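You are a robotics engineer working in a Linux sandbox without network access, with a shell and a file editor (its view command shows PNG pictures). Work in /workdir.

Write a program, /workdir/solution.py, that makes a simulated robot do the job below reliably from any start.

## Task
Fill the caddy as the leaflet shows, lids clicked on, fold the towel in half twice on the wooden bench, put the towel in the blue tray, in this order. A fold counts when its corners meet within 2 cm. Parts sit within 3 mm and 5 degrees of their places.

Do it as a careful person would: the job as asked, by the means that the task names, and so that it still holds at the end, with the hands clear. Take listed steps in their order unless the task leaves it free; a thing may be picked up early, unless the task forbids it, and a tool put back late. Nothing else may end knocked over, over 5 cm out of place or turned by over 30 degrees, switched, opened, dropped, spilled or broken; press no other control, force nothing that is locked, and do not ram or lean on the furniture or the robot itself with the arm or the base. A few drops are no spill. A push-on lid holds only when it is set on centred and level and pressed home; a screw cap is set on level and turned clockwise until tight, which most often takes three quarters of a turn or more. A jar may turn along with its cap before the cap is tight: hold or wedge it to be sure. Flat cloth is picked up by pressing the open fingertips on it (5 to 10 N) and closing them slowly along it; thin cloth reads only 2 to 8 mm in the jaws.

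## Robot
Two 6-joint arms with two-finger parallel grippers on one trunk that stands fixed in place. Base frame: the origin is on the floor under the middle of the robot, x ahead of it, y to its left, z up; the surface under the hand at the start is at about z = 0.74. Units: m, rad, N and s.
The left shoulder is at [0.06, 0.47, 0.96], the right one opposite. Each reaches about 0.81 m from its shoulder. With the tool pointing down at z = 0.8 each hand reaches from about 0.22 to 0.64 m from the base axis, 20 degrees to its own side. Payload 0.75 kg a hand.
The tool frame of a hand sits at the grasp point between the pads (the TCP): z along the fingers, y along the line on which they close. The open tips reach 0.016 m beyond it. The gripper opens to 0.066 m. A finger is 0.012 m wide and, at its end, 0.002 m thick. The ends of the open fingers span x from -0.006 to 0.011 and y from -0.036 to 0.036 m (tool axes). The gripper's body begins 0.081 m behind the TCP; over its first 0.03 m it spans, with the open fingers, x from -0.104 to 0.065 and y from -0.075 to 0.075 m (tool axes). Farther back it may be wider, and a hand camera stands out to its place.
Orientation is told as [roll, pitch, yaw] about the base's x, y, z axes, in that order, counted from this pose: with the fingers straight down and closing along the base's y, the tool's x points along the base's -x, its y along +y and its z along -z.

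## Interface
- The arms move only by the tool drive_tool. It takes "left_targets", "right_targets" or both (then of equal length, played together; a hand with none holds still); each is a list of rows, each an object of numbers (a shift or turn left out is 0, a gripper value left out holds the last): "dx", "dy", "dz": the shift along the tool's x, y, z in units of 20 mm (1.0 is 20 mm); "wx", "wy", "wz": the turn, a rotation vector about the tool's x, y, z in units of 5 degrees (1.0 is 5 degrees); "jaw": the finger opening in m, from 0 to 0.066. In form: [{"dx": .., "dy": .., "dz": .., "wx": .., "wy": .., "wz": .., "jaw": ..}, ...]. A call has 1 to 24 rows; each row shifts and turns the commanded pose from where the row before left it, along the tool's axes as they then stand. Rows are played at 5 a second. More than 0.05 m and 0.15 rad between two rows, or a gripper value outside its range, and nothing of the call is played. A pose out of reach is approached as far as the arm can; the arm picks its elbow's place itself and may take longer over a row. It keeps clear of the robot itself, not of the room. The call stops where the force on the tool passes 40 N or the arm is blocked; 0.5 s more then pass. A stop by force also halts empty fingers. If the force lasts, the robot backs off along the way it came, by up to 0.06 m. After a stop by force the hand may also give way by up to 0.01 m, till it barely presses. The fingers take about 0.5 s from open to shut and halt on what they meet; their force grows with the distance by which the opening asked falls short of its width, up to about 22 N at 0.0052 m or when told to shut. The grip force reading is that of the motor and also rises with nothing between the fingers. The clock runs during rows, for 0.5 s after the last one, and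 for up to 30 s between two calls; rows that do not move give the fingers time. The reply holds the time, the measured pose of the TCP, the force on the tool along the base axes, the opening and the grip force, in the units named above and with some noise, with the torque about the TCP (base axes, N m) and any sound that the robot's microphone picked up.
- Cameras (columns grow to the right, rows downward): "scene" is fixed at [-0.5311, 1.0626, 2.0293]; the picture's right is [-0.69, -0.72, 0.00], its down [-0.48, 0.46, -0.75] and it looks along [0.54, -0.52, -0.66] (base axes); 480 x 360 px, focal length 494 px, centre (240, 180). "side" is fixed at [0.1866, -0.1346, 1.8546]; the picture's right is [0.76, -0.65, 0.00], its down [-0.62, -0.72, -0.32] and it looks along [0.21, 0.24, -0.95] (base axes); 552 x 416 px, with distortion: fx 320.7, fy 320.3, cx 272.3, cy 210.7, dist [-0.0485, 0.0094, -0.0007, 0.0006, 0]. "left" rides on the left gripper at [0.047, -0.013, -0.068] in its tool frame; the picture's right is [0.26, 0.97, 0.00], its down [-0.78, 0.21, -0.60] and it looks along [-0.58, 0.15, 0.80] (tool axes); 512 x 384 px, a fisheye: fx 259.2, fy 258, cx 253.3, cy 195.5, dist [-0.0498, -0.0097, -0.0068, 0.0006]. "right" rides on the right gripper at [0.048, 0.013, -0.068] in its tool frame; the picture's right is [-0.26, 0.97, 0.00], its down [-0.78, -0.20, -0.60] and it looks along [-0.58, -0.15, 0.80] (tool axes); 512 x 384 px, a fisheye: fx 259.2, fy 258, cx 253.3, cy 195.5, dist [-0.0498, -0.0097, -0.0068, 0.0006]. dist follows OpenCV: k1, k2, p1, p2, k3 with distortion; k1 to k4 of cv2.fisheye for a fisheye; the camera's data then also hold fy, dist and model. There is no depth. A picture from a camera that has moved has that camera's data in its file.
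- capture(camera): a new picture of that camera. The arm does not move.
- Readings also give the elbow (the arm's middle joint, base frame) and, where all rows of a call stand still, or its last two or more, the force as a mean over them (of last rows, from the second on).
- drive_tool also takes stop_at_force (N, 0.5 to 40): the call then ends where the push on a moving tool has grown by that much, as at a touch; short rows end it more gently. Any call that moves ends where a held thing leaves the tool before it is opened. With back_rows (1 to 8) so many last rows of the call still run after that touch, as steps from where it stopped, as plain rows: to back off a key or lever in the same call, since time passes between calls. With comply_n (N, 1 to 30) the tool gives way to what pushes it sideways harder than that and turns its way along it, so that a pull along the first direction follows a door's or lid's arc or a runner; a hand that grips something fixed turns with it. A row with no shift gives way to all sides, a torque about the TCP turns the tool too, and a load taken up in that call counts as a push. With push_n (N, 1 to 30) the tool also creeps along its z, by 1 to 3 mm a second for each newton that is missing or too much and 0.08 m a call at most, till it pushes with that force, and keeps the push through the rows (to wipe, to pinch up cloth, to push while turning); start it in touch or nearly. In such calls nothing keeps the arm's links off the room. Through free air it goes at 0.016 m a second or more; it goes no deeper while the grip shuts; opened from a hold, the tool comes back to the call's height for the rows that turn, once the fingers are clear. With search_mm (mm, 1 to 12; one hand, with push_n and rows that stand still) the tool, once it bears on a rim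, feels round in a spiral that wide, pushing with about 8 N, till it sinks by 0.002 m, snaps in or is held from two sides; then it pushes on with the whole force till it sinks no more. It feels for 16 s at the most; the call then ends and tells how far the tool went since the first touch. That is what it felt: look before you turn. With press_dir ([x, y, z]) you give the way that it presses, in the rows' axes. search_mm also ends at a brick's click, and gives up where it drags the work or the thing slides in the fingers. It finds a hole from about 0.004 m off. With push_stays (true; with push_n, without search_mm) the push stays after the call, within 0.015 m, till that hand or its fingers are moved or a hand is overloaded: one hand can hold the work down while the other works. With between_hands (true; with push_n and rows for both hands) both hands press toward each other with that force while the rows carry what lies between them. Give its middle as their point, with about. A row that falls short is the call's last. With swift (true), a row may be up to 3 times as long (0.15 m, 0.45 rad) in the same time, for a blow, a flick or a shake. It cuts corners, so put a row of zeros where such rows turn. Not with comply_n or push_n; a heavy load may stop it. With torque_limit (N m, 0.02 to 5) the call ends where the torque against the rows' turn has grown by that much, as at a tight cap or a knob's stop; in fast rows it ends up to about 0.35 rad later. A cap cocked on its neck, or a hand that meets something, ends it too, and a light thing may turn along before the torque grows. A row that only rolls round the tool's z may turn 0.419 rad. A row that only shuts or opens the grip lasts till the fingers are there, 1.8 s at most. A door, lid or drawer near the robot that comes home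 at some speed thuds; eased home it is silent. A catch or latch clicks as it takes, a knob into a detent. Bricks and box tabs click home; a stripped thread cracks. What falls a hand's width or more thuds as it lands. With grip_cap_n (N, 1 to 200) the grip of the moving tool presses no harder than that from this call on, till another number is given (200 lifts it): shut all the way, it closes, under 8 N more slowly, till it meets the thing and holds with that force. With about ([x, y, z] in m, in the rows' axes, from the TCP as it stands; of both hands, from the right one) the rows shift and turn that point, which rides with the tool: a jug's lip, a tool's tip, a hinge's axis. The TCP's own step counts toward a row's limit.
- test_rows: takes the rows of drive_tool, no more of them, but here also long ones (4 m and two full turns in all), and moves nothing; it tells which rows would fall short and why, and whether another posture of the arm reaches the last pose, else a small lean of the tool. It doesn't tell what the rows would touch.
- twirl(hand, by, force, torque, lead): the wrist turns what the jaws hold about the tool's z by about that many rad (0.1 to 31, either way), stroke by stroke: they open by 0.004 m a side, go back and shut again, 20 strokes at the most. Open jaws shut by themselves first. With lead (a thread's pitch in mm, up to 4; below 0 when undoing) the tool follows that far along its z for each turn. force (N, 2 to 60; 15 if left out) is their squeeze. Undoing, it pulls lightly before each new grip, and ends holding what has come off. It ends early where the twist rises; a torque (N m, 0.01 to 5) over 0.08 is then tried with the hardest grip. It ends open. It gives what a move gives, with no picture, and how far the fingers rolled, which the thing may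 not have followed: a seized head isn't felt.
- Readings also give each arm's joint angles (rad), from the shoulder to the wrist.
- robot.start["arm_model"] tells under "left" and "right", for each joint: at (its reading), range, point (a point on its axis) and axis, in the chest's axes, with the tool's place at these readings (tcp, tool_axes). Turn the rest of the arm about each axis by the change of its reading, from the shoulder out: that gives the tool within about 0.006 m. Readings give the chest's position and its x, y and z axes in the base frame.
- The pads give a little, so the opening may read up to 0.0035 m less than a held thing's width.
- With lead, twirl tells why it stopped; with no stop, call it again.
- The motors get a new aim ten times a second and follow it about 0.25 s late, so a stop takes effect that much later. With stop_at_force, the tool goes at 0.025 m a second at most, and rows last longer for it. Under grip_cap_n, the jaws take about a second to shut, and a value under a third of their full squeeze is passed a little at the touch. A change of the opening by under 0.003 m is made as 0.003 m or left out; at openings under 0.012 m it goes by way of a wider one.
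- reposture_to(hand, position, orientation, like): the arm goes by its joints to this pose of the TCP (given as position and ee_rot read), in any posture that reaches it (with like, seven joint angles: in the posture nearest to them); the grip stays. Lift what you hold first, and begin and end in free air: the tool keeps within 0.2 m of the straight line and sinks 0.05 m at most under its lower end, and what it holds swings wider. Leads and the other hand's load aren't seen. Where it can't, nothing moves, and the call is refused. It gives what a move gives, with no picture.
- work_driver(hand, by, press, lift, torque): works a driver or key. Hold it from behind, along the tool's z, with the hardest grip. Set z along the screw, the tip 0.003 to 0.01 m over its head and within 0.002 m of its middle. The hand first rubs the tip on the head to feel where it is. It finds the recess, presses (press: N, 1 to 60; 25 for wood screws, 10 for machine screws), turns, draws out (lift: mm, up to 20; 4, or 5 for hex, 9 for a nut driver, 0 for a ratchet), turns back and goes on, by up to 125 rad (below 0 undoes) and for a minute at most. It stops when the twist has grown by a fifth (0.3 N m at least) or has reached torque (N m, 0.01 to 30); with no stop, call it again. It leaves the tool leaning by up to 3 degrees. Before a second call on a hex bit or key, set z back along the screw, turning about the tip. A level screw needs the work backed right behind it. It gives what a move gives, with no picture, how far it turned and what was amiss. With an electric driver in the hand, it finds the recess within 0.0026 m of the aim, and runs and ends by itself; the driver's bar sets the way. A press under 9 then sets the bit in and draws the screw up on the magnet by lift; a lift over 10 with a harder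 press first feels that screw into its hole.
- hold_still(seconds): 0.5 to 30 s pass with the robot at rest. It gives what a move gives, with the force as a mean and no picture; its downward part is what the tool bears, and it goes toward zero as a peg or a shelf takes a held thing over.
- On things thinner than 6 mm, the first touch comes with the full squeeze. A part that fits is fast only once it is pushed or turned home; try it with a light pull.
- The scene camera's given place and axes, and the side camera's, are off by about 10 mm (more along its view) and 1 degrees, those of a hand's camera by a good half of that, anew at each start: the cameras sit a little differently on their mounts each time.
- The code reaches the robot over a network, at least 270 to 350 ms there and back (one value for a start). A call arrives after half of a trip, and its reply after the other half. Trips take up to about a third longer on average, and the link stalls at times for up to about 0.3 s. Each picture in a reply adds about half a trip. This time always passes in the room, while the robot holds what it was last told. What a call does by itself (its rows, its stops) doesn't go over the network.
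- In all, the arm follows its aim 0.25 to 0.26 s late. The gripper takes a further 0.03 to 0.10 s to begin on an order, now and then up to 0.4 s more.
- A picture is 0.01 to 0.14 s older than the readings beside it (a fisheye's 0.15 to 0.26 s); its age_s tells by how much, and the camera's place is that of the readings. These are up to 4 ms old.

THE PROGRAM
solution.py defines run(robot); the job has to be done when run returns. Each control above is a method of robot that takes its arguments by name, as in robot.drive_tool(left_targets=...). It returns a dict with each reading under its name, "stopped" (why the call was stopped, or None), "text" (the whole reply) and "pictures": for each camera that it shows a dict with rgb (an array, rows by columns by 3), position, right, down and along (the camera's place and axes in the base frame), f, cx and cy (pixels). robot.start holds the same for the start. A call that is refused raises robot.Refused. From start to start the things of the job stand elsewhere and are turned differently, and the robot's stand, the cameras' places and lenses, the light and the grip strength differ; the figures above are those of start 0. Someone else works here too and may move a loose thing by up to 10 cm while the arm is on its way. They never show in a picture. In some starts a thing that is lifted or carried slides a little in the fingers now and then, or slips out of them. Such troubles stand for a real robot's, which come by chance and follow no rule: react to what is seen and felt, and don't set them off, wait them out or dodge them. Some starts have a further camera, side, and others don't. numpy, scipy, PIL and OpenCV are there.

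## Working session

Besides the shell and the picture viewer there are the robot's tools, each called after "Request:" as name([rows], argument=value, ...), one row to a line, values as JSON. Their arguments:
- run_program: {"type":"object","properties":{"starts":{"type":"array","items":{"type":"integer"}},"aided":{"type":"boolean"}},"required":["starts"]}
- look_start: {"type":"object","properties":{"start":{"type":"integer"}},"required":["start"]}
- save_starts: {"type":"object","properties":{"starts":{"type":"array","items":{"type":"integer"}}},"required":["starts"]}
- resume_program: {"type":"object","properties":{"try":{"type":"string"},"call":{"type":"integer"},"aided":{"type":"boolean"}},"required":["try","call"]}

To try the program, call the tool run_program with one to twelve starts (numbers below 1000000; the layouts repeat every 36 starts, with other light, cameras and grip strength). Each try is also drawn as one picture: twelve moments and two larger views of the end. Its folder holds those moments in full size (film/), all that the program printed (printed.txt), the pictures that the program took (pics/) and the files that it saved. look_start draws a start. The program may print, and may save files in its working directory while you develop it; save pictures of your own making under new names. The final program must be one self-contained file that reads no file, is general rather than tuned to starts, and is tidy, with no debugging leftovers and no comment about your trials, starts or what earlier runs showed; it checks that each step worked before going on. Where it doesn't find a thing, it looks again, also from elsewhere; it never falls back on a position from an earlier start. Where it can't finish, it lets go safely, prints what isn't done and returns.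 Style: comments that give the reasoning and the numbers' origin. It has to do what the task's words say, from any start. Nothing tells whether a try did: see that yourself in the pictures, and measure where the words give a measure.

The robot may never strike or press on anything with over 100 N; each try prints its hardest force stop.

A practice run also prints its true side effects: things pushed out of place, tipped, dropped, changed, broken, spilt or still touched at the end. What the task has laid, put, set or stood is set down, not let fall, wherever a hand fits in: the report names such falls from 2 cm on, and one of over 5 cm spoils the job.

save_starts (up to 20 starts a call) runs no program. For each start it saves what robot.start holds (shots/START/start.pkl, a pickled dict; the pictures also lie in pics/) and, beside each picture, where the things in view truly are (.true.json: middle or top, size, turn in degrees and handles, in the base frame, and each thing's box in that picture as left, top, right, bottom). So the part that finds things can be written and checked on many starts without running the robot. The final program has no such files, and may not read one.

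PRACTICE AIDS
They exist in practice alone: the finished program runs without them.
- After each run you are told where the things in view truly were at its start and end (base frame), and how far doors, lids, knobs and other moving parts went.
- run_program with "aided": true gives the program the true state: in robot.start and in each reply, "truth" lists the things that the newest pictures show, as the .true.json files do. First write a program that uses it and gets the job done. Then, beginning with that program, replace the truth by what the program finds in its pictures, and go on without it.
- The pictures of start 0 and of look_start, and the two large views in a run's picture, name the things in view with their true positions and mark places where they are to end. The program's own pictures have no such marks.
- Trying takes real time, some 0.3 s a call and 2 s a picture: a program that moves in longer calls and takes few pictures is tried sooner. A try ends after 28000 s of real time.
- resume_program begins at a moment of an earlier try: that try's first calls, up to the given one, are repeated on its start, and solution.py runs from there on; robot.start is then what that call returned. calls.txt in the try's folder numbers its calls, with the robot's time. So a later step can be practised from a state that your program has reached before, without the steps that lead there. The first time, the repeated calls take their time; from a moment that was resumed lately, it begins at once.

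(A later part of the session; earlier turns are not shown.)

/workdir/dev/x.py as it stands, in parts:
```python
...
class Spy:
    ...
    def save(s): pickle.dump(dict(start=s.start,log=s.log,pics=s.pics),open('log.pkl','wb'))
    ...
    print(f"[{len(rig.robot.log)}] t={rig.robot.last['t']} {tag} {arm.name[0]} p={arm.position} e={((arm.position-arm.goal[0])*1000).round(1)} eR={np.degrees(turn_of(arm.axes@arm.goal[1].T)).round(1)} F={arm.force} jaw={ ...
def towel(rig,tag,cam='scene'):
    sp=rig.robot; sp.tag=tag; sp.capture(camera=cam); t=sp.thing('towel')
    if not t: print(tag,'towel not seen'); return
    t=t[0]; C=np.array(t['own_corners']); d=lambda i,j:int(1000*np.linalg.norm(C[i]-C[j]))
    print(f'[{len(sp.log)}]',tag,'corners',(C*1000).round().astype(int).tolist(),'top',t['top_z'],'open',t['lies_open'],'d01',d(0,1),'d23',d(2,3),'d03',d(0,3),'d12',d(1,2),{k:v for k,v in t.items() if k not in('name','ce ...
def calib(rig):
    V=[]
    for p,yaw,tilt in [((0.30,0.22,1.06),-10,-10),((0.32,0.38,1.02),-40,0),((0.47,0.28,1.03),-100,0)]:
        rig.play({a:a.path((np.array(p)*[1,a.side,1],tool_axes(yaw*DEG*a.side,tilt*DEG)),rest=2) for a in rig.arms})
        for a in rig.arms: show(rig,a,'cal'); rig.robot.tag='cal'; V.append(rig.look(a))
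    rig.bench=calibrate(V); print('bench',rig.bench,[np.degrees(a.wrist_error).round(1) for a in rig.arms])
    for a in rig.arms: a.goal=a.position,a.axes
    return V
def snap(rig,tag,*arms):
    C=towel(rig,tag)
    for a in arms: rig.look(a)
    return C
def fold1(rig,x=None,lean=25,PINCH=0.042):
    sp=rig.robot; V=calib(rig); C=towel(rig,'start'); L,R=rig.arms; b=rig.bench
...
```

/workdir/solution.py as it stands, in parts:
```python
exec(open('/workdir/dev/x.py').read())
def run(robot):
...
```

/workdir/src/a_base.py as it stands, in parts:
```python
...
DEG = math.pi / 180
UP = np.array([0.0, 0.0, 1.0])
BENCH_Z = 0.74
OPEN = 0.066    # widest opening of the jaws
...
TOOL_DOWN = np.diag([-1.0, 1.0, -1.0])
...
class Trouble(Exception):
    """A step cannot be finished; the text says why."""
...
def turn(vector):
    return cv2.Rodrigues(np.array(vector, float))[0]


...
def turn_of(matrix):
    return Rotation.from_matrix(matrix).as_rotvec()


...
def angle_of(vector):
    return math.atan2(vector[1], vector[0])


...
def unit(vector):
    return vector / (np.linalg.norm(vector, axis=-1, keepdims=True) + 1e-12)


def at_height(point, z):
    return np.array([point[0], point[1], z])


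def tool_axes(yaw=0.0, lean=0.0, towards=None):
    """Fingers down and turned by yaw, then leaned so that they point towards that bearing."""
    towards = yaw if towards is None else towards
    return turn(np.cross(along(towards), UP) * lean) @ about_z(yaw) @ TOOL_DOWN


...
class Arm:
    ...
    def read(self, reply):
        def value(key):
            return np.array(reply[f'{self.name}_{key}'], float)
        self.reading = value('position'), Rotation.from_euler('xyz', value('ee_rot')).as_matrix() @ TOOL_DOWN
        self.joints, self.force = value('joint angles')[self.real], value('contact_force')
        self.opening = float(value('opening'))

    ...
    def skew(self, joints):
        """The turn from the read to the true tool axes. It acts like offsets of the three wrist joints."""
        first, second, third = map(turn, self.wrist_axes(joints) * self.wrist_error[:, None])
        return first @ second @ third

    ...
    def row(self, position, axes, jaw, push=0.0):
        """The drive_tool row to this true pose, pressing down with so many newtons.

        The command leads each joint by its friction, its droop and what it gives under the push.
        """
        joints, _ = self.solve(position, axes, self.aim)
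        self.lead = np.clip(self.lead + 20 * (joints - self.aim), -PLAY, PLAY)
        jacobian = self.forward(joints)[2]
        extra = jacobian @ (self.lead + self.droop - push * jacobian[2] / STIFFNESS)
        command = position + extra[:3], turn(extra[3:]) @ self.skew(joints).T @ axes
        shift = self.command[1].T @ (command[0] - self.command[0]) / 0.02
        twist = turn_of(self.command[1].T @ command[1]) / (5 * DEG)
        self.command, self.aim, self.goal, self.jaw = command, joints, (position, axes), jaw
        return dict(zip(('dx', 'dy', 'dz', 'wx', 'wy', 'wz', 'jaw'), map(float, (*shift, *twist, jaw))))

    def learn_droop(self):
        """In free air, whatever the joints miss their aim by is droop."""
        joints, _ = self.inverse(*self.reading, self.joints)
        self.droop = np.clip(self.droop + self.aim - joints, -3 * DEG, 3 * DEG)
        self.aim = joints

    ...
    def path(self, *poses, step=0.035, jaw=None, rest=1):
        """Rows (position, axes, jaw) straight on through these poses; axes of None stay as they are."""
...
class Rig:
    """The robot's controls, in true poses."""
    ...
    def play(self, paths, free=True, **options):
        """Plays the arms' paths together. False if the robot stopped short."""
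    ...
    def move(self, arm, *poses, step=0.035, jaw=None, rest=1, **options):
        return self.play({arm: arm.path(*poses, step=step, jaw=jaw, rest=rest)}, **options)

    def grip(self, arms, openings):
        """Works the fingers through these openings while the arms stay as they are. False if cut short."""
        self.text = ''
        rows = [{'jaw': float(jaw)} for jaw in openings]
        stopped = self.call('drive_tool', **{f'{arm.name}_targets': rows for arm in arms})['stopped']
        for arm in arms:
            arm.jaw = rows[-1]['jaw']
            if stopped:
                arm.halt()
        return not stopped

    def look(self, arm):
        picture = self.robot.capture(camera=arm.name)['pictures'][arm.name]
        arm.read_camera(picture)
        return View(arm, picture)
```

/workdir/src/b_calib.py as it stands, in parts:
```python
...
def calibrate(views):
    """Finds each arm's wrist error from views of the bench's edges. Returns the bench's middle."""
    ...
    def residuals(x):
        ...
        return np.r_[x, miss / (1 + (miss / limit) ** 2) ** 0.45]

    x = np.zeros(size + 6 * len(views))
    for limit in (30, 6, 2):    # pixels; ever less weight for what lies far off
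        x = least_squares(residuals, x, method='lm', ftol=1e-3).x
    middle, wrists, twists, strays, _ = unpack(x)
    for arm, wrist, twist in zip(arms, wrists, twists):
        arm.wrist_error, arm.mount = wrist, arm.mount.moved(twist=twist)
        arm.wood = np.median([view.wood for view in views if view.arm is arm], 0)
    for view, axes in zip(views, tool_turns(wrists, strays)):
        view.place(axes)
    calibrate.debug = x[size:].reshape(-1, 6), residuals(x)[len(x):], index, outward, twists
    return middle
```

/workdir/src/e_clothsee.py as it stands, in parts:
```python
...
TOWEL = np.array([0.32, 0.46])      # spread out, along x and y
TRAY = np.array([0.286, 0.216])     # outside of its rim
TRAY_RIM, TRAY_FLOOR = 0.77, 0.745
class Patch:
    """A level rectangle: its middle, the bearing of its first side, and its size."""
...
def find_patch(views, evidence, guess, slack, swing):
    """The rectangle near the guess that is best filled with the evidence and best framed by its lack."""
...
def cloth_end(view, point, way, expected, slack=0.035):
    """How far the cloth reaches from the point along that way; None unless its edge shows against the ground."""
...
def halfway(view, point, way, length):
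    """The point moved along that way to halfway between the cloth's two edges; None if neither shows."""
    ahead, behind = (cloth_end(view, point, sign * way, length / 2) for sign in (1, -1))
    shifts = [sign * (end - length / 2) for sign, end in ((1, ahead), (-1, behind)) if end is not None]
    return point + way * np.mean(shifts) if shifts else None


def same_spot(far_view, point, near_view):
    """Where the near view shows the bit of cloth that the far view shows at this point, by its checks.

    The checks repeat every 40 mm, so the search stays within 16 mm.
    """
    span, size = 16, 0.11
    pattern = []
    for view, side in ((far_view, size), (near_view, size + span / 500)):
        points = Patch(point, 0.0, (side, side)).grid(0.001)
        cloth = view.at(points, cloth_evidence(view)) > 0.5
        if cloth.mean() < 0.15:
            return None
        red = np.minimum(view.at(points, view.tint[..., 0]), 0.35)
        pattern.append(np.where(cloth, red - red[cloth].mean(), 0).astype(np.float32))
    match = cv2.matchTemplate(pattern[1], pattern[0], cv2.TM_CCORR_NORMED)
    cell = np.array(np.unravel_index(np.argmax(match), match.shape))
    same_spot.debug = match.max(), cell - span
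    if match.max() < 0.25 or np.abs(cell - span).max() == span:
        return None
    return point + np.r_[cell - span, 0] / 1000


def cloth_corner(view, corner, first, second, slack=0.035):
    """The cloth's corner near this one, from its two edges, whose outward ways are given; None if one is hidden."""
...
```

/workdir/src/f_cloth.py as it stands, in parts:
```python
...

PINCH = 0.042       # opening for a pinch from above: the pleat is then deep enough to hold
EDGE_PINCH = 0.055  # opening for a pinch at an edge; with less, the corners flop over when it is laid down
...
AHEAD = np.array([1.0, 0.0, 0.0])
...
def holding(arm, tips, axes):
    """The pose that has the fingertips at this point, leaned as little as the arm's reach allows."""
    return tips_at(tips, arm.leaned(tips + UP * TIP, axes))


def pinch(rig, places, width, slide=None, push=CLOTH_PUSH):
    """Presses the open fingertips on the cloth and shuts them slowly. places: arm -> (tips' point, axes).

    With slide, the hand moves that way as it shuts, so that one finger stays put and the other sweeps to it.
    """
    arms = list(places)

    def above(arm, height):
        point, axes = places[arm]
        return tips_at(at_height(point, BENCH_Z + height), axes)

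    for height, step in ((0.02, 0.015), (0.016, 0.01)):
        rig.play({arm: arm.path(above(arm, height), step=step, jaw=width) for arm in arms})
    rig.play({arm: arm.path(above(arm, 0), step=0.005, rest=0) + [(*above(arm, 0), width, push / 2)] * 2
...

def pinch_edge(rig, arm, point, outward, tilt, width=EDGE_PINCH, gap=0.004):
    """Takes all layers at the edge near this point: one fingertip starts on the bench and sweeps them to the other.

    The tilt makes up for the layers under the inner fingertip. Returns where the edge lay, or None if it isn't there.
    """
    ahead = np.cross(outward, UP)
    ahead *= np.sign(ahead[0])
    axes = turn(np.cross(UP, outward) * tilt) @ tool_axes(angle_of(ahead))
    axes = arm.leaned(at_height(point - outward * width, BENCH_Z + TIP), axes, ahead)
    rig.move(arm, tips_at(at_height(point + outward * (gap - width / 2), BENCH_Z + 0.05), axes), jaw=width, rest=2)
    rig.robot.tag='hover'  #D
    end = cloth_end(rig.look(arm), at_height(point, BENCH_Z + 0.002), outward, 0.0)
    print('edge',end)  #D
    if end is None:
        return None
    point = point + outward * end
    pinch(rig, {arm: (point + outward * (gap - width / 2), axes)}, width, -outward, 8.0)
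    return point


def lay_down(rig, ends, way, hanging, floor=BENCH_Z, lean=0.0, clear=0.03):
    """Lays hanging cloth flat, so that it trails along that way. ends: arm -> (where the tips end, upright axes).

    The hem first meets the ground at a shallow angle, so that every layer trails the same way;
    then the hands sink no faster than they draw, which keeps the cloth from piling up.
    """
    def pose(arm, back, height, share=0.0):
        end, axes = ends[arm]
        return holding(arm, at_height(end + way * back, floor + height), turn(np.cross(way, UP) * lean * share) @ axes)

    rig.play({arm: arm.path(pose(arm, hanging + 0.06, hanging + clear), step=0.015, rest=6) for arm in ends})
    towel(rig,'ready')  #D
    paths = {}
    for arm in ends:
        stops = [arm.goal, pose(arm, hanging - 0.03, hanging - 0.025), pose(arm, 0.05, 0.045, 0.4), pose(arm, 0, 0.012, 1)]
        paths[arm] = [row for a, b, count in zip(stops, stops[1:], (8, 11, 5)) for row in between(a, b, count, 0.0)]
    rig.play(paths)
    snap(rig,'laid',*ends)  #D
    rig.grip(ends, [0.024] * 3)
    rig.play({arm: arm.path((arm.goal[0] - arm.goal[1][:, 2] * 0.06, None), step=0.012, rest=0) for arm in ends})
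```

View /workdir/view/s.png

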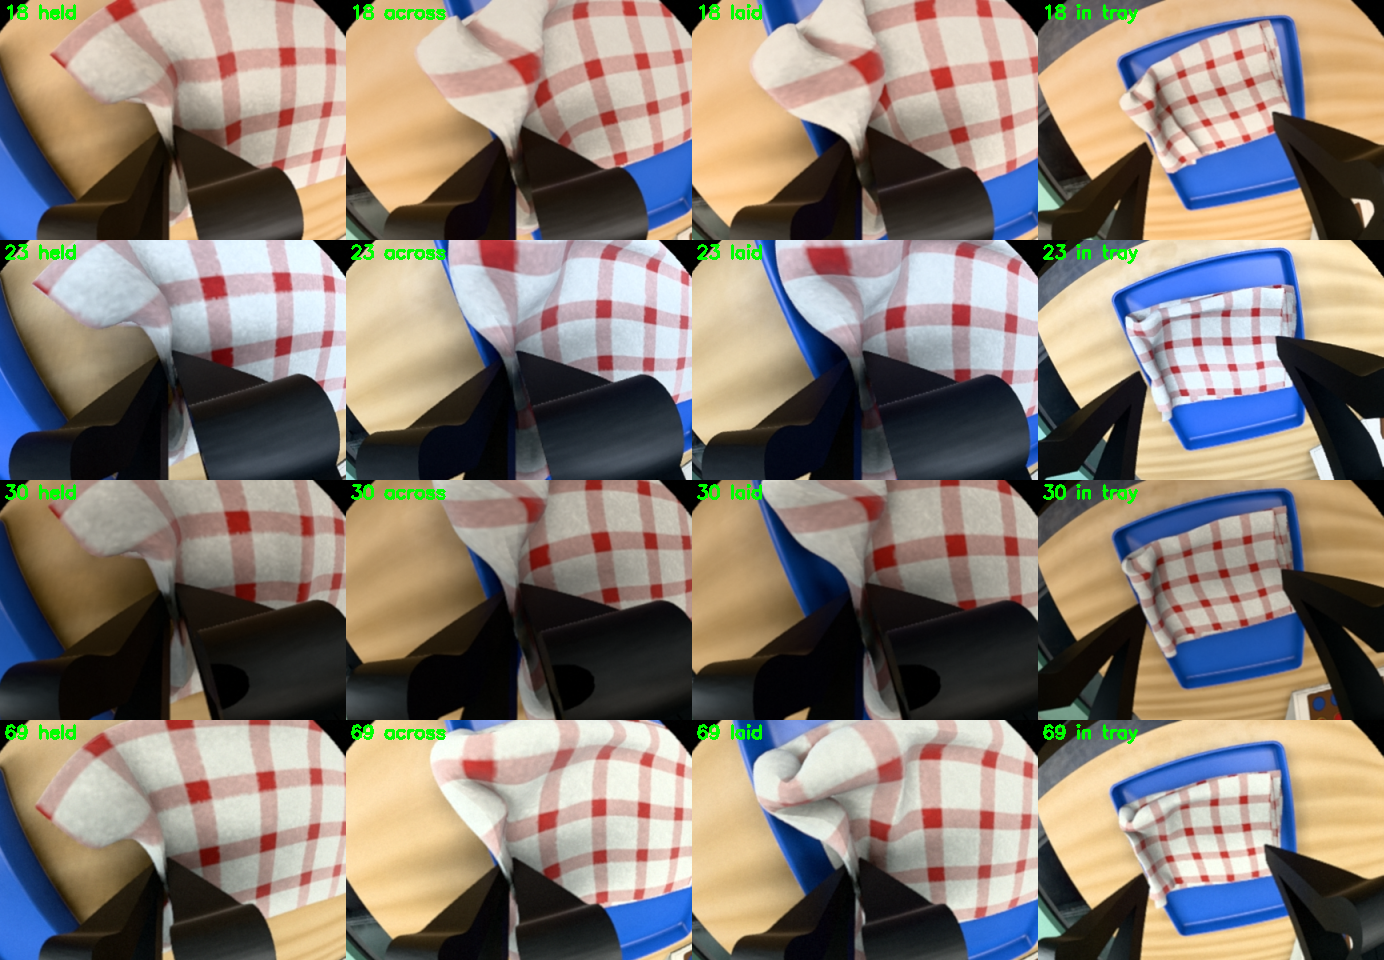

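```bash
cd /workdir; python - <<'E'
import re
s=open('src/a_base.py').read()
old=s[s.index("        command = position + extra[:3], turn(extra[3:])"):s.index("    def learn_droop")]
new='''        shift = self.command[1].T @ (position + extra[:3] - self.command[0])
        twist = turn_of(self.command[1].T @ turn(extra[3:]) @ self.skew(joints).T @ axes)
        # A row may step 0.05 m and 0.15 rad; what is left over goes into the next one.
        shift, twist = (step / max(1.0, np.linalg.norm(step) / most) for step, most in ((shift, 0.049), (twist, 0.147)))
        self.command = self.command[0] + self.command[1] @ shift, self.command[1] @ turn(twist)
        self.aim, self.goal, self.jaw = joints, (position, axes), jaw
        values = (*(shift / 0.02), *(twist / (5 * DEG)), jaw)
        return dict(zip(('dx', 'dy', 'dz', 'wx', 'wy', 'wz', 'jaw'), map(float, values)))

'''
s=s.replace(old,new); open('src/a_base.py','w').write(s)
s=open('src/b_calib.py').read()
s=s.replace("    calibrate.debug = x[size:].reshape(-1, 6), residuals(x)[len(x):], index, outward, twists\n","    calibrate.debug = x[size:].reshape(-1, 6), residuals(x)[len(x):], index, outward, twists  #D\n")
s=s.replace("        arm.wood = np.median([view.wood for view in views if view.arm is arm], 0)\n","        arm.wood = np.median([view.wood for view in views if view.arm is arm], 0)\n        arm.goal = arm.position, arm.axes\n")
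s+='''

# Where the left hand looks from (the right one mirrors it): place, yaw and lean. Between them they show
# the whole working area and two edges of the bench, with each wrist joint turned differently.
LOOKOUTS = [((0.30, 0.22, 1.06), -10, -10), ((0.32, 0.38, 1.02), -40, 0), ((0.47, 0.28, 1.03), -100, 0)]


def survey(rig, shift=(0, 0, 0)):
    """Looks over the bench with both hands and calibrates them on the way. Returns the views."""
    views = []
    for place, yaw, lean in LOOKOUTS:
        rig.play({arm: arm.path((np.add(place, shift) * [1, arm.side, 1], tool_axes(yaw * DEG * arm.side, lean * DEG)),
                                jaw=OPEN, rest=2) for arm in rig.arms})
        rig.robot.tag='cal'  #D
        views += [rig.look(arm) for arm in rig.arms]
    rig.bench = calibrate(views)
    return views
'''
open('src/b_calib.py','w').write(s)
s=open('src/e_clothsee.py').read()
s=s.replace("    same_spot.debug = match.max(), cell - span\n","    same_spot.debug = match.max(), cell - span  #D\n")
open('src/e_clothsee.py','w').write(s)
s=open('src/f_cloth.py').read()
s=s.replace("PINCH = 0.042       #","PINCH = 0.040       #")
s=s.replace('''    With slide, the hand moves that way as it shuts, so that one finger stays put and the other sweeps to it.
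''','''    With slide, the hand moves that way as it shuts, so that one finger stays put and the other sweeps to it.
    True if every hand has cloth after a short lift; else they let go.
''')
s=s.replace('''              for arm in arms})


def pinch_edge''','''              for arm in arms})
    if holds_cloth(*arms):
        return True
    rig.play({arm: arm.path(above(arm, 0.008), step=0.01) for arm in arms})
    release_cloth(rig, arms)
    return False


def pinch_edge''')
s=s.replace('''def pinch(rig''','''def holds_cloth(*arms):
    return all(arm.opening > 0.0008 for arm in arms)    # a layer reads 1 mm


def release_cloth(rig, arms):
    """Opens a little, so that the fingers don't spread the cloth, and draws them out along their length."""
    rig.grip(arms, [0.024] * 3)
    rig.play({arm: arm.path((arm.goal[0] - arm.goal[1][:, 2] * 0.06, None), step=0.012, rest=0) for arm in arms})


def pinch(rig''')
s=s.replace('''Returns where the edge lay, or None if it isn't there.
''','''Returns where the edge lay,
    or None if it wasn't there or wasn't caught.
''')
s=s.replace('''    pinch(rig, {arm: (point + outward * (gap - width / 2), axes)}, width, -outward, 8.0)
    return point
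''','''    return point if pinch(rig, {arm: (point + outward * (gap - width / 2), axes)}, width, -outward, 8.0) else None
''')
s=s[:s.index("    rig.grip(ends, [0.024] * 3)")]+"    release_cloth(rig, list(ends))\n"
s=s.replace("def pinch_edge(rig, arm, point, outward, tilt, width=EDGE_PINCH, gap=0.004):","def pinch_edge(rig, arm, point, outward, tilt, gap):").replace("    ahead = np.cross(outward, UP)\n","    width, ahead = EDGE_PINCH, np.cross(outward, UP)\n")
open('src/f_cloth.py','w').write(s)
E
cat > src/g_towel.py <<'E'


# ---------------------------------------------------------------- folding the towel

STRIP = np.array([0.16, 0.46])      # the towel after the first fold
PACKET = np.array([0.16, 0.225])    # and after the second, which takes up some length
TRIES = 3


def find_towel_and_tray(rig):
    """The spread towel lies in the middle of the bench and the tray on its right, give or take 0.15 m."""
    for shift in ((0, 0, 0), (0.03, 0.06, 0.05), (0, -0.05, 0.08)):
        views = survey(rig, shift)
        towel = find_patch(views, cloth_evidence, Patch(rig.bench + [-0.08, 0, 0.002], 0, TOWEL), 0.14, 15 * DEG)
        tray = find_patch(views[1::2], tray_evidence,
                          Patch(at_height(rig.bench - [0.14, 0.365, 0], TRAY_RIM), 0, TRAY), 0.16, 30 * DEG)
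        if towel and tray:
            return towel, tray
    raise Trouble(f"the {'tray' if towel else 'towel'} is nowhere to be seen")


def find_near(rig, what, arms, evidence, guess, slack, swing):
    """Finds a patch from where the hands are, or else from higher up. Returns it and the views."""
    for rise in (0.0, 0.07, 0.07):
        if rise:
            rig.play({arm: arm.path(holding(arm, arm.goal[0] + UP * rise, arm.goal[1]), rest=2) for arm in arms})
        views = {arm: rig.look(arm) for arm in arms}
        patch = find_patch(list(views.values()), evidence, guess, slack, swing)
        if patch:
            return patch, views
        slack, swing = slack + 0.06, swing + 9 * DEG
    raise Trouble(f'the {what} is nowhere to be seen')


def hem_axes(arm, bearing):
    """The fingers close along the towel's short side; the left hand leans away from the caddy beside it."""
    return tool_axes(bearing - arm.side * 90 * DEG, 15 * DEG if arm.side > 0 else 0.0, bearing + 90 * DEG)


def pinch_midline(rig, towel):
    """Takes the towel halfway along both short sides. Returns the two points, or None."""
    ahead, across = towel.ways
    points = {arm: towel.middle + across * arm.side * (TOWEL[1] / 2 - 0.032) for arm in rig.arms}
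    axes = {arm: hem_axes(arm, towel.bearing) for arm in rig.arms}
    # From high up a hand sees both long edges; from low down it sees to the millimetre where it is on the checks.
    rig.play({arm: arm.path(holding(arm, at_height(points[arm], 0.97), tool_axes(towel.bearing - arm.side * 90 * DEG)),
                            rest=2) for arm in rig.arms})
    rig.robot.tag='high'  #D
    high = {arm: rig.look(arm) for arm in rig.arms}
    middles = {arm: halfway(high[arm], points[arm], ahead, TOWEL[0]) for arm in rig.arms}
    if all(middle is None for middle in middles.values()):
        return None
    points = {arm: either(middles[arm], points[arm]) for arm in rig.arms}
    rig.play({arm: arm.path(holding(arm, at_height(points[arm], 0.815), axes[arm]), jaw=PINCH, rest=2)
              for arm in rig.arms})
    rig.robot.tag='low'  #D
    points = {arm: either(same_spot(high[arm], points[arm], rig.look(arm)), points[arm]) for arm in rig.arms}
    return points if pinch(rig, {arm: (points[arm], axes[arm]) for arm in rig.arms}, PINCH) else None


def first_fold(rig):
    """Lifts the towel by its midline, so that the halves hang together, and lays it down with the fold nearest."""
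    for _ in range(TRIES):
        towel, tray = find_towel_and_tray(rig)
        log_towel(rig,'start')  #D
        points = pinch_midline(rig, towel)
        if points:
            rig.play({arm: arm.path(holding(arm, at_height(points[arm], 0.905), hem_axes(arm, towel.bearing)),
                                    step=0.015, rest=0) for arm in rig.arms})
            break
        rig.play({arm: arm.path(holding(arm, at_height(arm.goal[0], 0.97), arm.goal[1])) for arm in rig.arms})
    else:
        raise Trouble('the towel cannot be picked up')
    half = np.linalg.norm(points[rig.left] - points[rig.right]) / 2 - 0.002
    # The strip ends level with the tray and clear of it, and no nearer than the hands can lean.
    fold = np.array([max(0.31, tray.middle[0] - 0.09),
                     max((points[rig.left] + points[rig.right])[1] / 2, tray.middle[1] + (TRAY[1] + TOWEL[1]) / 2 + 0.03),
                     BENCH_Z])
    lay_down(rig, {arm: (fold + [0, arm.side * half, 0], hem_axes(arm, 0.0)) for arm in rig.arms}, AHEAD, 0.14, 25 * DEG)
    rig.play({arm: arm.path(holding(arm, fold + [0.02, arm.side * 0.17, 0.19], TOOL_DOWN), jaw=OPEN, rest=2)
              for arm in rig.arms})
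    log_towel(rig,'fold 1')  #D
    return Patch(fold + [0.055, 0, 0.002], 0, STRIP), tray


def second_fold(rig, strip, tray):
    """The right hand takes the strip's right end and lays it on the left one, corner on corner."""
    left, right = rig.arms
    inset, gap = 0.080, 0.004   # taken midway between hem and fold; nearer the hem, the end comes to lie askew
    for _ in range(TRIES):
        rig.robot.tag='strip'  #D
        strip, views = find_near(rig, 'folded towel', rig.arms, cloth_evidence, strip, 0.05, 9 * DEG)
        ahead, across = strip.ways
        corners = {arm: strip.middle + ahead * STRIP[0] / 2 + across * arm.side * STRIP[1] / 2 for arm in rig.arms}
        corners = {arm: either(cloth_corner(views[arm], corner, ahead, across * arm.side), corner)
                   for arm, corner in corners.items()}
        across = unit(corners[left] - corners[right])
        ahead = np.cross(across, UP)
        rig.move(left, (np.array([corners[left][0] - 0.12, 0.22, 0.95]), tool_axes(-30 * DEG)))
        edge = pinch_edge(rig, right, corners[right] - ahead * inset, -across, 1.5 * DEG, gap)
        print('two jaw',right.opening)  #D
        if edge is not None:
            break
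        rig.move(right, holding(right, at_height(strip.middle - across * 0.17 - ahead * 0.035, 0.93), TOOL_DOWN), jaw=OPEN)
    else:
        raise Trouble("the towel's end cannot be picked up")
    axes = tool_axes(angle_of(ahead))

    def tips(point, z):
        return holding(right, at_height(point, z), axes)

    # The right hand doesn't reach the left end, so it first draws the strip along to beside the tray.
    held = edge + across * (EDGE_PINCH - gap)
    drawn = max(0.0, corners[left][1] - (tray.middle[1] + TRAY[1] / 2 + PACKET[1] + 0.04))
    snap(rig,'held',right)  #D
    rig.move(right, (at_height(held - across * 0.04, 0.80), axes), (at_height(held - across * (drawn - 0.12), 0.985), axes),
             step=0.012, rest=2)
    snap(rig,'up')  #D
    if not holds_cloth(right):
        raise Trouble('the towel slipped out of the fingers')
    corner = corners[left] - across * drawn
    rig.move(left, holding(left, at_height(corner - ahead * 0.10 + across * 0.05, 0.90), tool_axes(-30 * DEG)), rest=2)
    rig.robot.tag='static'  #D
    corner = either(cloth_corner(rig.look(left), corner, ahead, across, 0.06), corner)
    rig.move(left, (np.array([0.33, 0.30, 0.98]), tool_axes(-30 * DEG)))
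    offset = ahead * (inset - 0.004) + across * (EDGE_PINCH - 0.005)    # from the fingertips to the held corner
    rig.move(right, tips(corner - offset - across * 0.20, 0.95), tips(corner - offset - across * 0.12, 0.90),
             step=0.012, rest=2)
    # The right hand's own view has the same error as its reach.
    corner = either(cloth_corner(rig.look(right), corner, ahead, across, 0.02), corner)
    end = corner - offset
    rig.move(right, tips(end - across * 0.04, 0.82), tips(end, 0.758), step=0.012, rest=2)
    snap(rig,'laid',right)  #D
    rig.grip([right], [0.01, 0.02, 0.03, 0.03])
    rig.move(right, tips(end + across * 0.01, 0.754), tips(end + across * 0.06, 0.754), step=0.01, rest=0)   # smooths it
    packet = Patch(corner - across * PACKET[1] / 2 - ahead * PACKET[0] / 2, angle_of(ahead), PACKET)
    rig.move(right, (right.goal[0] + UP * 0.06, None), tips(packet.middle - ahead * 0.04, 0.93), jaw=0.03, rest=0)
    rig.move(right, right.goal, jaw=OPEN, rest=2)
    snap(rig,'fold 2')  #D
    return packet


def put_in_tray(rig, packet, tray):
    """Draws the towel over the tray's rim by its last fold. Hanging free, its layers would fan out."""
    right, gap = rig.right, 0.006
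    for _ in range(TRIES):
        rig.robot.tag='packet'  #D
        packet, views = find_near(rig, 'folded towel', [right], cloth_evidence, packet, 0.07, 12 * DEG)
        ahead, across = packet.ways
        length = either(cloth_end(views[right], packet.middle, across, PACKET[1] / 2), PACKET[1] / 2)
        rig.move(right, holding(right, at_height(tray.middle + [-0.06, 0.06, 0], 0.95), TOOL_DOWN), rest=2)
        rig.robot.tag='tray'  #D
        tray, _ = find_near(rig, 'tray', [right], tray_evidence, tray, 0.11, 12 * DEG)
        edge = pinch_edge(rig, right, packet.middle - across * PACKET[1] / 2, -across, 3 * DEG, gap)
        if edge is not None:
            break
        rig.move(right, holding(right, at_height(packet.middle - ahead * 0.04, 0.93), TOOL_DOWN), jaw=OPEN, rest=2)
    else:
        raise Trouble('the folded towel cannot be picked up')
    held = edge + across * (EDGE_PINCH - gap)
    trailing = (packet.middle - held) @ across + length
    print('four jaw',right.opening,'trail',trailing); snap(rig,'held',right)  #D
    line = tray.middle + tray.ways[0] * np.clip((held - tray.middle) @ tray.ways[0], -0.03, 0.03)

    def tips(point, z, bearing=tray.bearing):
        return holding(right, at_height(point, z), tool_axes(bearing))

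    # The open end has to drop in clear of the left wall, which is 0.103 m from the middle.
    end = 0.103 - 0.014 - trailing
    rig.move(right, tips(held - across * 0.015, 0.79, packet.bearing), tips(held - across * 0.06, 0.84, packet.bearing),
             tips(line + tray.ways[1] * 0.02, 0.84), tips(line + tray.ways[1] * end, TRAY_FLOOR + 0.033), step=0.012)
    snap(rig,'across',right)  #D
    rig.move(right, tips(line + tray.ways[1] * max(end + 0.005, -0.08), TRAY_FLOOR + 0.016), step=0.008)
    release_cloth(rig, [right])
    rig.move(right, (at_height(tray.middle - AHEAD * 0.09, 0.93), TOOL_DOWN), jaw=OPEN, rest=2)
    snap(rig,'in tray',right)  #D
E
python - <<'E'
s=open('/workdir/src/a_base.py').read()
s=s.replace('''def at_height(point, z):''','''def either(found, expected):
    return expected if found is None else found


def at_height(point, z):''')
open('/workdir/src/a_base.py','w').write(s)
s=open('/workdir/src/f_cloth.py').read()
s=s.replace("def lay_down(rig, ends, way, hanging, floor=BENCH_Z, lean=0.0, clear=0.03):","def lay_down(rig, ends, way, hanging, lean):").replace("floor + height","BENCH_Z + height").replace("hanging + clear","hanging + 0.03").replace("    towel(rig,'ready')  #D\n","")
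open('/workdir/src/f_cloth.py','w').write(s)
s=open('/workdir/dev/x.py').read()
s=s[:s.index('def calib(rig)')].replace('def towel(rig','def log_towel(rig')+'''def snap(rig,tag,*arms):
    C=log_towel(rig,tag)
    for a in arms: rig.look(a)
    return C
'''
open('/workdir/dev/x.py','w').write(s)
E
cat > dev/sol_towel.py <<'E'
exec(open('/workdir/dev/x.py').read())
def run(robot):
    sp=Spy(robot); rig=Rig(sp)
    try:
        strip,tray=first_fold(rig); packet=second_fold(rig,strip,tray); put_in_tray(rig,packet,tray)
    finally: sp.save()
E
cp dev/sol_towel.py solution.py; python -c "exec(open('/workdir/solution.py').read())"
```

```text
(no output)
```

Request:
run_program(starts=[26,27,47,64,61,21], aided=true)

```text
start 26: the program ran to its end; ended at 147 s after 83 calls; force stops 0; side effects: none; picture: runs/022_start26/film.png
truly, at the start (base frame, m): topping caddy middle [0.359, 0.385, 0.755], turned -91.0 degrees; syrup bottle middle [0.441, 0.527, 0.799], turned -64.0 degrees; oil bottle middle [0.483, 0.385, 0.799], turned 30.0 degrees; sugar shaker middle [0.732, 0.539, 0.772], turned -57.0 degrees; cocoa shaker middle [0.722, 0.312, 0.772], turned -133.0 degrees; bottle lid middle [0.444, 0.627, 0.757], turned 66.0 degrees; bottle lid middle [0.506, 0.32, 0.757], turned -22.0 degrees; shaker lid middle [0.359, 0.54, 0.747], turned -98.0 degrees; shaker lid middle [0.604, 0.439, 0.747], turned -49.0 degrees; towel middle [0.452, 0.054, 0.741], its own corners [[0.286, -0.179, 0.741], [0.604, -0.183, 0.741], [0.611, 0.279, 0.741], [0.294, 0.282, 0.743]], 100% lying open; wooden bench top [0.56, 0.05, 0.74], turned -90.0 degrees; blue tray top [0.415, -0.315, 0.745], turned -90.0 degrees; blue tray middle [0.415, -0.315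, 0.755], turned -90.0 degrees; topping set leaflet middle [0.766, 0.013, 0.873], turned -84.0 degrees
truly, at the end (base frame, m): topping caddy middle [0.359, 0.385, 0.755], turned -91.0 degrees; syrup bottle middle [0.441, 0.527, 0.799], turned -64.0 degrees; oil bottle middle [0.483, 0.385, 0.799], turned 30.0 degrees; sugar shaker middle [0.732, 0.539, 0.772], turned -57.0 degrees; cocoa shaker middle [0.722, 0.312, 0.772], turned -133.0 degrees; bottle lid middle [0.444, 0.627, 0.757], turned 66.0 degrees; bottle lid middle [0.506, 0.32, 0.757], turned -22.0 degrees; shaker lid middle [0.359, 0.54, 0.747], turned -98.0 degrees; shaker lid middle [0.604, 0.439, 0.747], turned -49.0 degrees; towel middle [0.38, -0.327, 0.753], its own corners [[0.44, -0.222, 0.752], [0.446, -0.221, 0.751], [0.449, -0.212, 0.747], [0.449, -0.215, 0.746]], 25% lying open; wooden bench top [0.56, 0.05, 0.74], turned -90.0 degrees; blue tray top [0.415, -0.315, 0.745], turned -90.0 degrees; blue tray middle [0.415, -0.315, 0.755], turned -90.0 degrees

start 27: the program ran to its end; ended at 150 s after 83 calls; force stops 0; side effects: none; picture: runs/022_start27/film.png
truly, at the start (base frame, m): topping caddy middle [0.274, 0.355, 0.755], turned -92.0 degrees; syrup bottle middle [0.676, 0.338, 0.799], turned -69.0 degrees; oil bottle middle [0.294, 0.467, 0.799], turned -145.0 degrees; sugar shaker middle [0.663, 0.256, 0.772], turned -96.0 degrees; cocoa shaker middle [0.612, 0.525, 0.772], turned 117.0 degrees; bottle lid middle [0.546, 0.45, 0.757], turned 2.0 degrees; bottle lid middle [0.733, 0.297, 0.757], turned -2.0 degrees; shaker lid middle [0.398, 0.367, 0.747], turned -124.0 degrees; shaker lid middle [0.56, 0.326, 0.747], turned -148.0 degrees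; towel middle [0.455, 0.017, 0.741], its own corners [[0.285, -0.212, 0.741], [0.601, -0.223, 0.741], [0.617, 0.237, 0.747], [0.302, 0.248, 0.743]], 100% lying open; wooden bench top [0.51, 0.0, 0.74], turned -90.0 degrees; blue tray top [0.365, -0.365, 0.745], turned -90.0 degrees; topping set leaflet middle [0.709, -0.003, 0.873], turned -90.0 degrees; blue tray middle [0.365, -0.365, 0.755], turned -90.0 degrees
truly, at the end (base frame, m): topping caddy middle [0.274, 0.355, 0.755], turned -92.0 degrees; syrup bottle middle [0.676, 0.338, 0.799], turned -69.0 degrees; oil bottle middle [0.294, 0.467, 0.799], turned -145.0 degrees; sugar shaker middle [0.663, 0.256, 0.772], turned -96.0 degrees; cocoa shaker middle [0.612, 0.525, 0.772], turned 117.0 degrees; bottle lid middle [0.546, 0.45, 0.757], turned 2.0 degrees; bottle lid middle [0.733, 0.297, 0.757], turned -2.0 degrees; shaker lid middle [0.398, 0.367, 0.747], turned -124.0 degrees; shaker lid middle [0.56, 0.326, 0.747], turned -148.0 degrees; towel middle [0.377, -0.381, 0.754], its own corners [[0.473, -0.312, 0.747], [0.459, -0.276, 0.751], [0.465, -0.281, 0.748], [0.46, -0.282, 0.746]], 24% lying open; wooden bench top [0.51, 0.0, 0.74], turned -90.0 degrees; blue tray top [0.365, -0.365, 0.745], turned -90.0 degrees; blue tray middle [0.365, -0.365, 0.755], turned -90.0 degrees

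start 47: the program ran to its end; ended at 156 s after 83 calls; force stops 0; side effects: none; picture: runs/022_start47/film.png
truly, at the start (base frame, m): topping caddy middle [0.333, 0.395, 0.755], turned -107.0 degrees; syrup bottle middle [0.571, 0.603, 0.799], turned 38.0 degrees; oil bottle middle [0.457, 0.571, 0.799], turned 133.0 degrees; sugar shaker middle [0.753, 0.38, 0.772], turned -169.0 degrees; cocoa shaker middle [0.62, 0.339, 0.772], turned 77.0 degrees; bottle lid middle [0.458, 0.346, 0.757], turned 145.0 degrees; bottle lid middle [0.357, 0.581, 0.757], turned 43.0 degrees; shaker lid middle [0.52, 0.402, 0.747], turned -9.0 degrees; shaker lid middle [0.547, 0.507, 0.747], turned -1.0 degrees; towel middle [0.422, 0.062, 0.741], its own corners [[0.271, -0.181, 0.741], [0.587, -0.165, 0.741], [0.567, 0.296, 0.741], [0.251, 0.281, 0.743]], 100% lying open; wooden bench top [0.56, 0.05, 0.74], turned -90.0 degrees; blue tray top [0.415, -0.315, 0.745], turned -90.0 degrees; blue tray middle [0.415, -0.315, 0.755], turned -90.0 degrees
truly, at the end (base frame, m): topping caddy middle [0.333, 0.395, 0.755], turned -107.0 degrees; syrup bottle middle [0.571, 0.603, 0.799], turned 38.0 degrees; oil bottle middle [0.457, 0.571, 0.799], turned 133.0 degrees; sugar shaker middle [0.753, 0.38, 0.772], turned -169.0 degrees; cocoa shaker middle [0.62, 0.339, 0.772], turned 77.0 degrees; bottle lid middle [0.458, 0.346, 0.757], turned 145.0 degrees; bottle lid middle [0.357, 0.581, 0.757], turned 43.0 degrees; shaker lid middle [0.52, 0.402, 0.747], turned -9.0 degrees; shaker lid middle [0.547, 0.507, 0.747], turned -1.0 degrees; towel middle [0.378, -0.325, 0.752], its own corners [[0.447, -0.222, 0.756], [0.456, -0.22, 0.752], [0.455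, -0.219, 0.748], [0.453, -0.219, 0.746]], 24% lying open; wooden bench top [0.56, 0.05, 0.74], turned -90.0 degrees; blue tray top [0.415, -0.315, 0.745], turned -90.0 degrees; blue tray middle [0.415, -0.315, 0.755], turned -90.0 degrees

start 64: the program ran to its end; ended at 156 s after 83 calls; force stops 0; side effects: none; picture: runs/022_start64/film.png
truly, at the start (base frame, m): topping caddy middle [0.358, 0.353, 0.755], turned -87.0 degrees; syrup bottle middle [0.467, 0.575, 0.799], turned 156.0 degrees; oil bottle middle [0.572, 0.386, 0.799], turned -76.0 degrees; sugar shaker middle [0.606, 0.456, 0.772], turned -174.0 degrees; cocoa shaker middle [0.64, 0.339, 0.772], turned -35.0 degrees; bottle lid middle [0.622, 0.272, 0.757], turned -58.0 degrees; bottle lid middle [0.477, 0.36, 0.757], turned -65.0 degrees; shaker lid middle [0.778, 0.401, 0.747], turned 96.0 degrees; shaker lid middle [0.518, 0.478, 0.747], turned 2.0 degrees; towel middle [0.463, 0.008, 0.741], its own corners [[0.314, -0.236, 0.741], [0.631, -0.217, 0.741], [0.606, 0.243, 0.741], [0.289, 0.224, 0.743]], 100% lying open; wooden bench top [0.61, 0.0, 0.74], turned -90.0 degrees; blue tray top [0.465, -0.365, 0.745], turned -90.0 degrees; blue tray middle [0.465, -0.365, 0.755], turned -90.0 degrees
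truly, at the end (base frame, m): topping caddy middle [0.358, 0.353, 0.755], turned -87.0 degrees; syrup bottle middle [0.467, 0.575, 0.799], turned 156.0 degrees; oil bottle middle [0.572, 0.386, 0.799], turned -76.0 degrees; sugar shaker middle [0.606, 0.456, 0.772], turned -174.0 degrees; cocoa shaker middle [0.64, 0.339, 0.772], turned -35.0 degrees; bottle lid middle [0.622, 0.272, 0.757], turned -58.0 degrees; bottle lid middle [0.477, 0.36, 0.757], turned -65.0 degrees; shaker lid middle [0.778, 0.401, 0.747], turned 96.0 degrees; shaker lid middle [0.518, 0.478, 0.747], turned 2.0 degrees; towel middle [0.426, -0.378, 0.753], its own corners [[0.497, -0.275, 0.751], [0.502, -0.273, 0.75], [0.497, -0.269, 0.748], [0.497, -0.267, 0.746]], 25% lying open; wooden bench top [0.61, 0.0, 0.74], turned -90.0 degrees; blue tray top [0.465, -0.365, 0.745], turned -90.0 degrees; blue tray middle [0.465, -0.365, 0.755], turned -90.0 degrees

start 61: the program ran to its end; ended at 145 s after 83 calls; force stops 0; side effects: none; picture: runs/022_start61/film.png
truly, at the start (base frame, m): topping caddy middle [0.358, 0.368, 0.755], turned -86.0 degrees; syrup bottle middle [0.743, 0.449, 0.799], turned -123.0 degrees; oil bottle middle [0.589, 0.397, 0.799], turned -176.0 degrees; sugar shaker middle [0.635, 0.475, 0.772], turned 48.0 degrees; cocoa shaker middle [0.34, 0.549, 0.772], turned 158.0 degrees; bottle lid middle [0.564, 0.576, 0.757], turned -1.0 degrees; bottle lid middle [0.473, 0.363, 0.757], turned -87.0 degrees; shaker lid middle [0.493, 0.545, 0.747], turned -47.0 degrees; shaker lid middle [0.667, 0.552, 0.747], turned 90.0 degrees; towel middle [0.474, 0.072, 0.741], its own corners [[0.303, -0.157, 0.741], [0.619, -0.169, 0.741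], [0.64, 0.291, 0.741], [0.325, 0.298, 0.754]], 100% lying open; wooden bench top [0.56, 0.05, 0.74], turned -90.0 degrees; blue tray top [0.415, -0.315, 0.745], turned -90.0 degrees; blue tray middle [0.415, -0.315, 0.755], turned -90.0 degrees
truly, at the end (base frame, m): topping caddy middle [0.358, 0.368, 0.755], turned -86.0 degrees; syrup bottle middle [0.743, 0.449, 0.799], turned -123.0 degrees; oil bottle middle [0.589, 0.397, 0.799], turned -176.0 degrees; sugar shaker middle [0.635, 0.475, 0.772], turned 48.0 degrees; cocoa shaker middle [0.34, 0.549, 0.772], turned 158.0 degrees; bottle lid middle [0.564, 0.576, 0.757], turned -1.0 degrees; bottle lid middle [0.473, 0.363, 0.757], turned -87.0 degrees; shaker lid middle [0.493, 0.545, 0.747], turned -47.0 degrees; shaker lid middle [0.667, 0.552, 0.747], turned 90.0 degrees; towel middle [0.398, -0.329, 0.753], its own corners [[0.49, -0.245, 0.751], [0.49, -0.232, 0.75], [0.488, -0.234, 0.748], [0.487, -0.236, 0.746]], 24% lying open; wooden bench top [0.56, 0.05, 0.74], turned -90.0 degrees; blue tray top [0.415, -0.315, 0.745], turned -90.0 degrees; blue tray middle [0.415, -0.315, 0.755], turned -90.0 degrees

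start 21: the program ran to its end; ended at 151 s after 83 calls; force stops 0; side effects: none; picture: runs/022_start21/film.png
truly, at the start (base frame, m): topping caddy middle [0.328, 0.406, 0.755], turned -91.0 degrees; syrup bottle middle [0.544, 0.368, 0.799], turned -47.0 degrees; oil bottle middle [0.64, 0.46, 0.799], turned 159.0 degrees; sugar shaker middle [0.55, 0.467, 0.772], turned 106.0 degrees; cocoa shaker middle [0.403, 0.569, 0.772], turned 111.0 degrees; bottle lid middle [0.44, 0.465, 0.757], turned -128.0 degrees; bottle lid middle [0.281, 0.536, 0.757], turned -169.0 degrees; shaker lid middle [0.443, 0.333, 0.747], turned 66.0 degrees; shaker lid middle [0.735, 0.344, 0.747], turned 88.0 degrees; towel middle [0.452, 0.054, 0.741], its own corners [[0.286, -0.179, 0.741], [0.604, -0.183, 0.741], [0.611, 0.279, 0.741], [0.294, 0.282, 0.743]], 100% lying open; wooden bench top [0.56, 0.05, 0.74], turned -90.0 degrees; blue tray top [0.415, -0.315, 0.745], turned -90.0 degrees; blue tray middle [0.415, -0.315, 0.755], turned -90.0 degrees
truly, at the end (base frame, m): topping caddy middle [0.328, 0.406, 0.755], turned -91.0 degrees; syrup bottle middle [0.544, 0.368, 0.799], turned -47.0 degrees; oil bottle middle [0.64, 0.46, 0.799], turned 159.0 degrees; sugar shaker middle [0.55, 0.467, 0.772], turned 106.0 degrees; cocoa shaker middle [0.403, 0.569, 0.772], turned 111.0 degrees; bottle lid middle [0.44, 0.465, 0.757], turned -128.0 degrees; bottle lid middle [0.281, 0.536, 0.757], turned -169.0 degrees; shaker lid middle [0.443, 0.333, 0.747], turned 66.0 degrees; shaker lid middle [0.735, 0.344, 0.747], turned 88.0 degrees; towel middle [0.391, -0.329, 0.754], its own corners [[0.473, -0.236, 0.751], [0.478, -0.227, 0.75],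 [0.473, -0.23, 0.747], [0.473, -0.236, 0.746]], 24% lying open; wooden bench top [0.56, 0.05, 0.74], turned -90.0 degrees; blue tray top [0.415, -0.315, 0.745], turned -90.0 degrees; blue tray middle [0.415, -0.315, 0.755], turned -90.0 degrees
```

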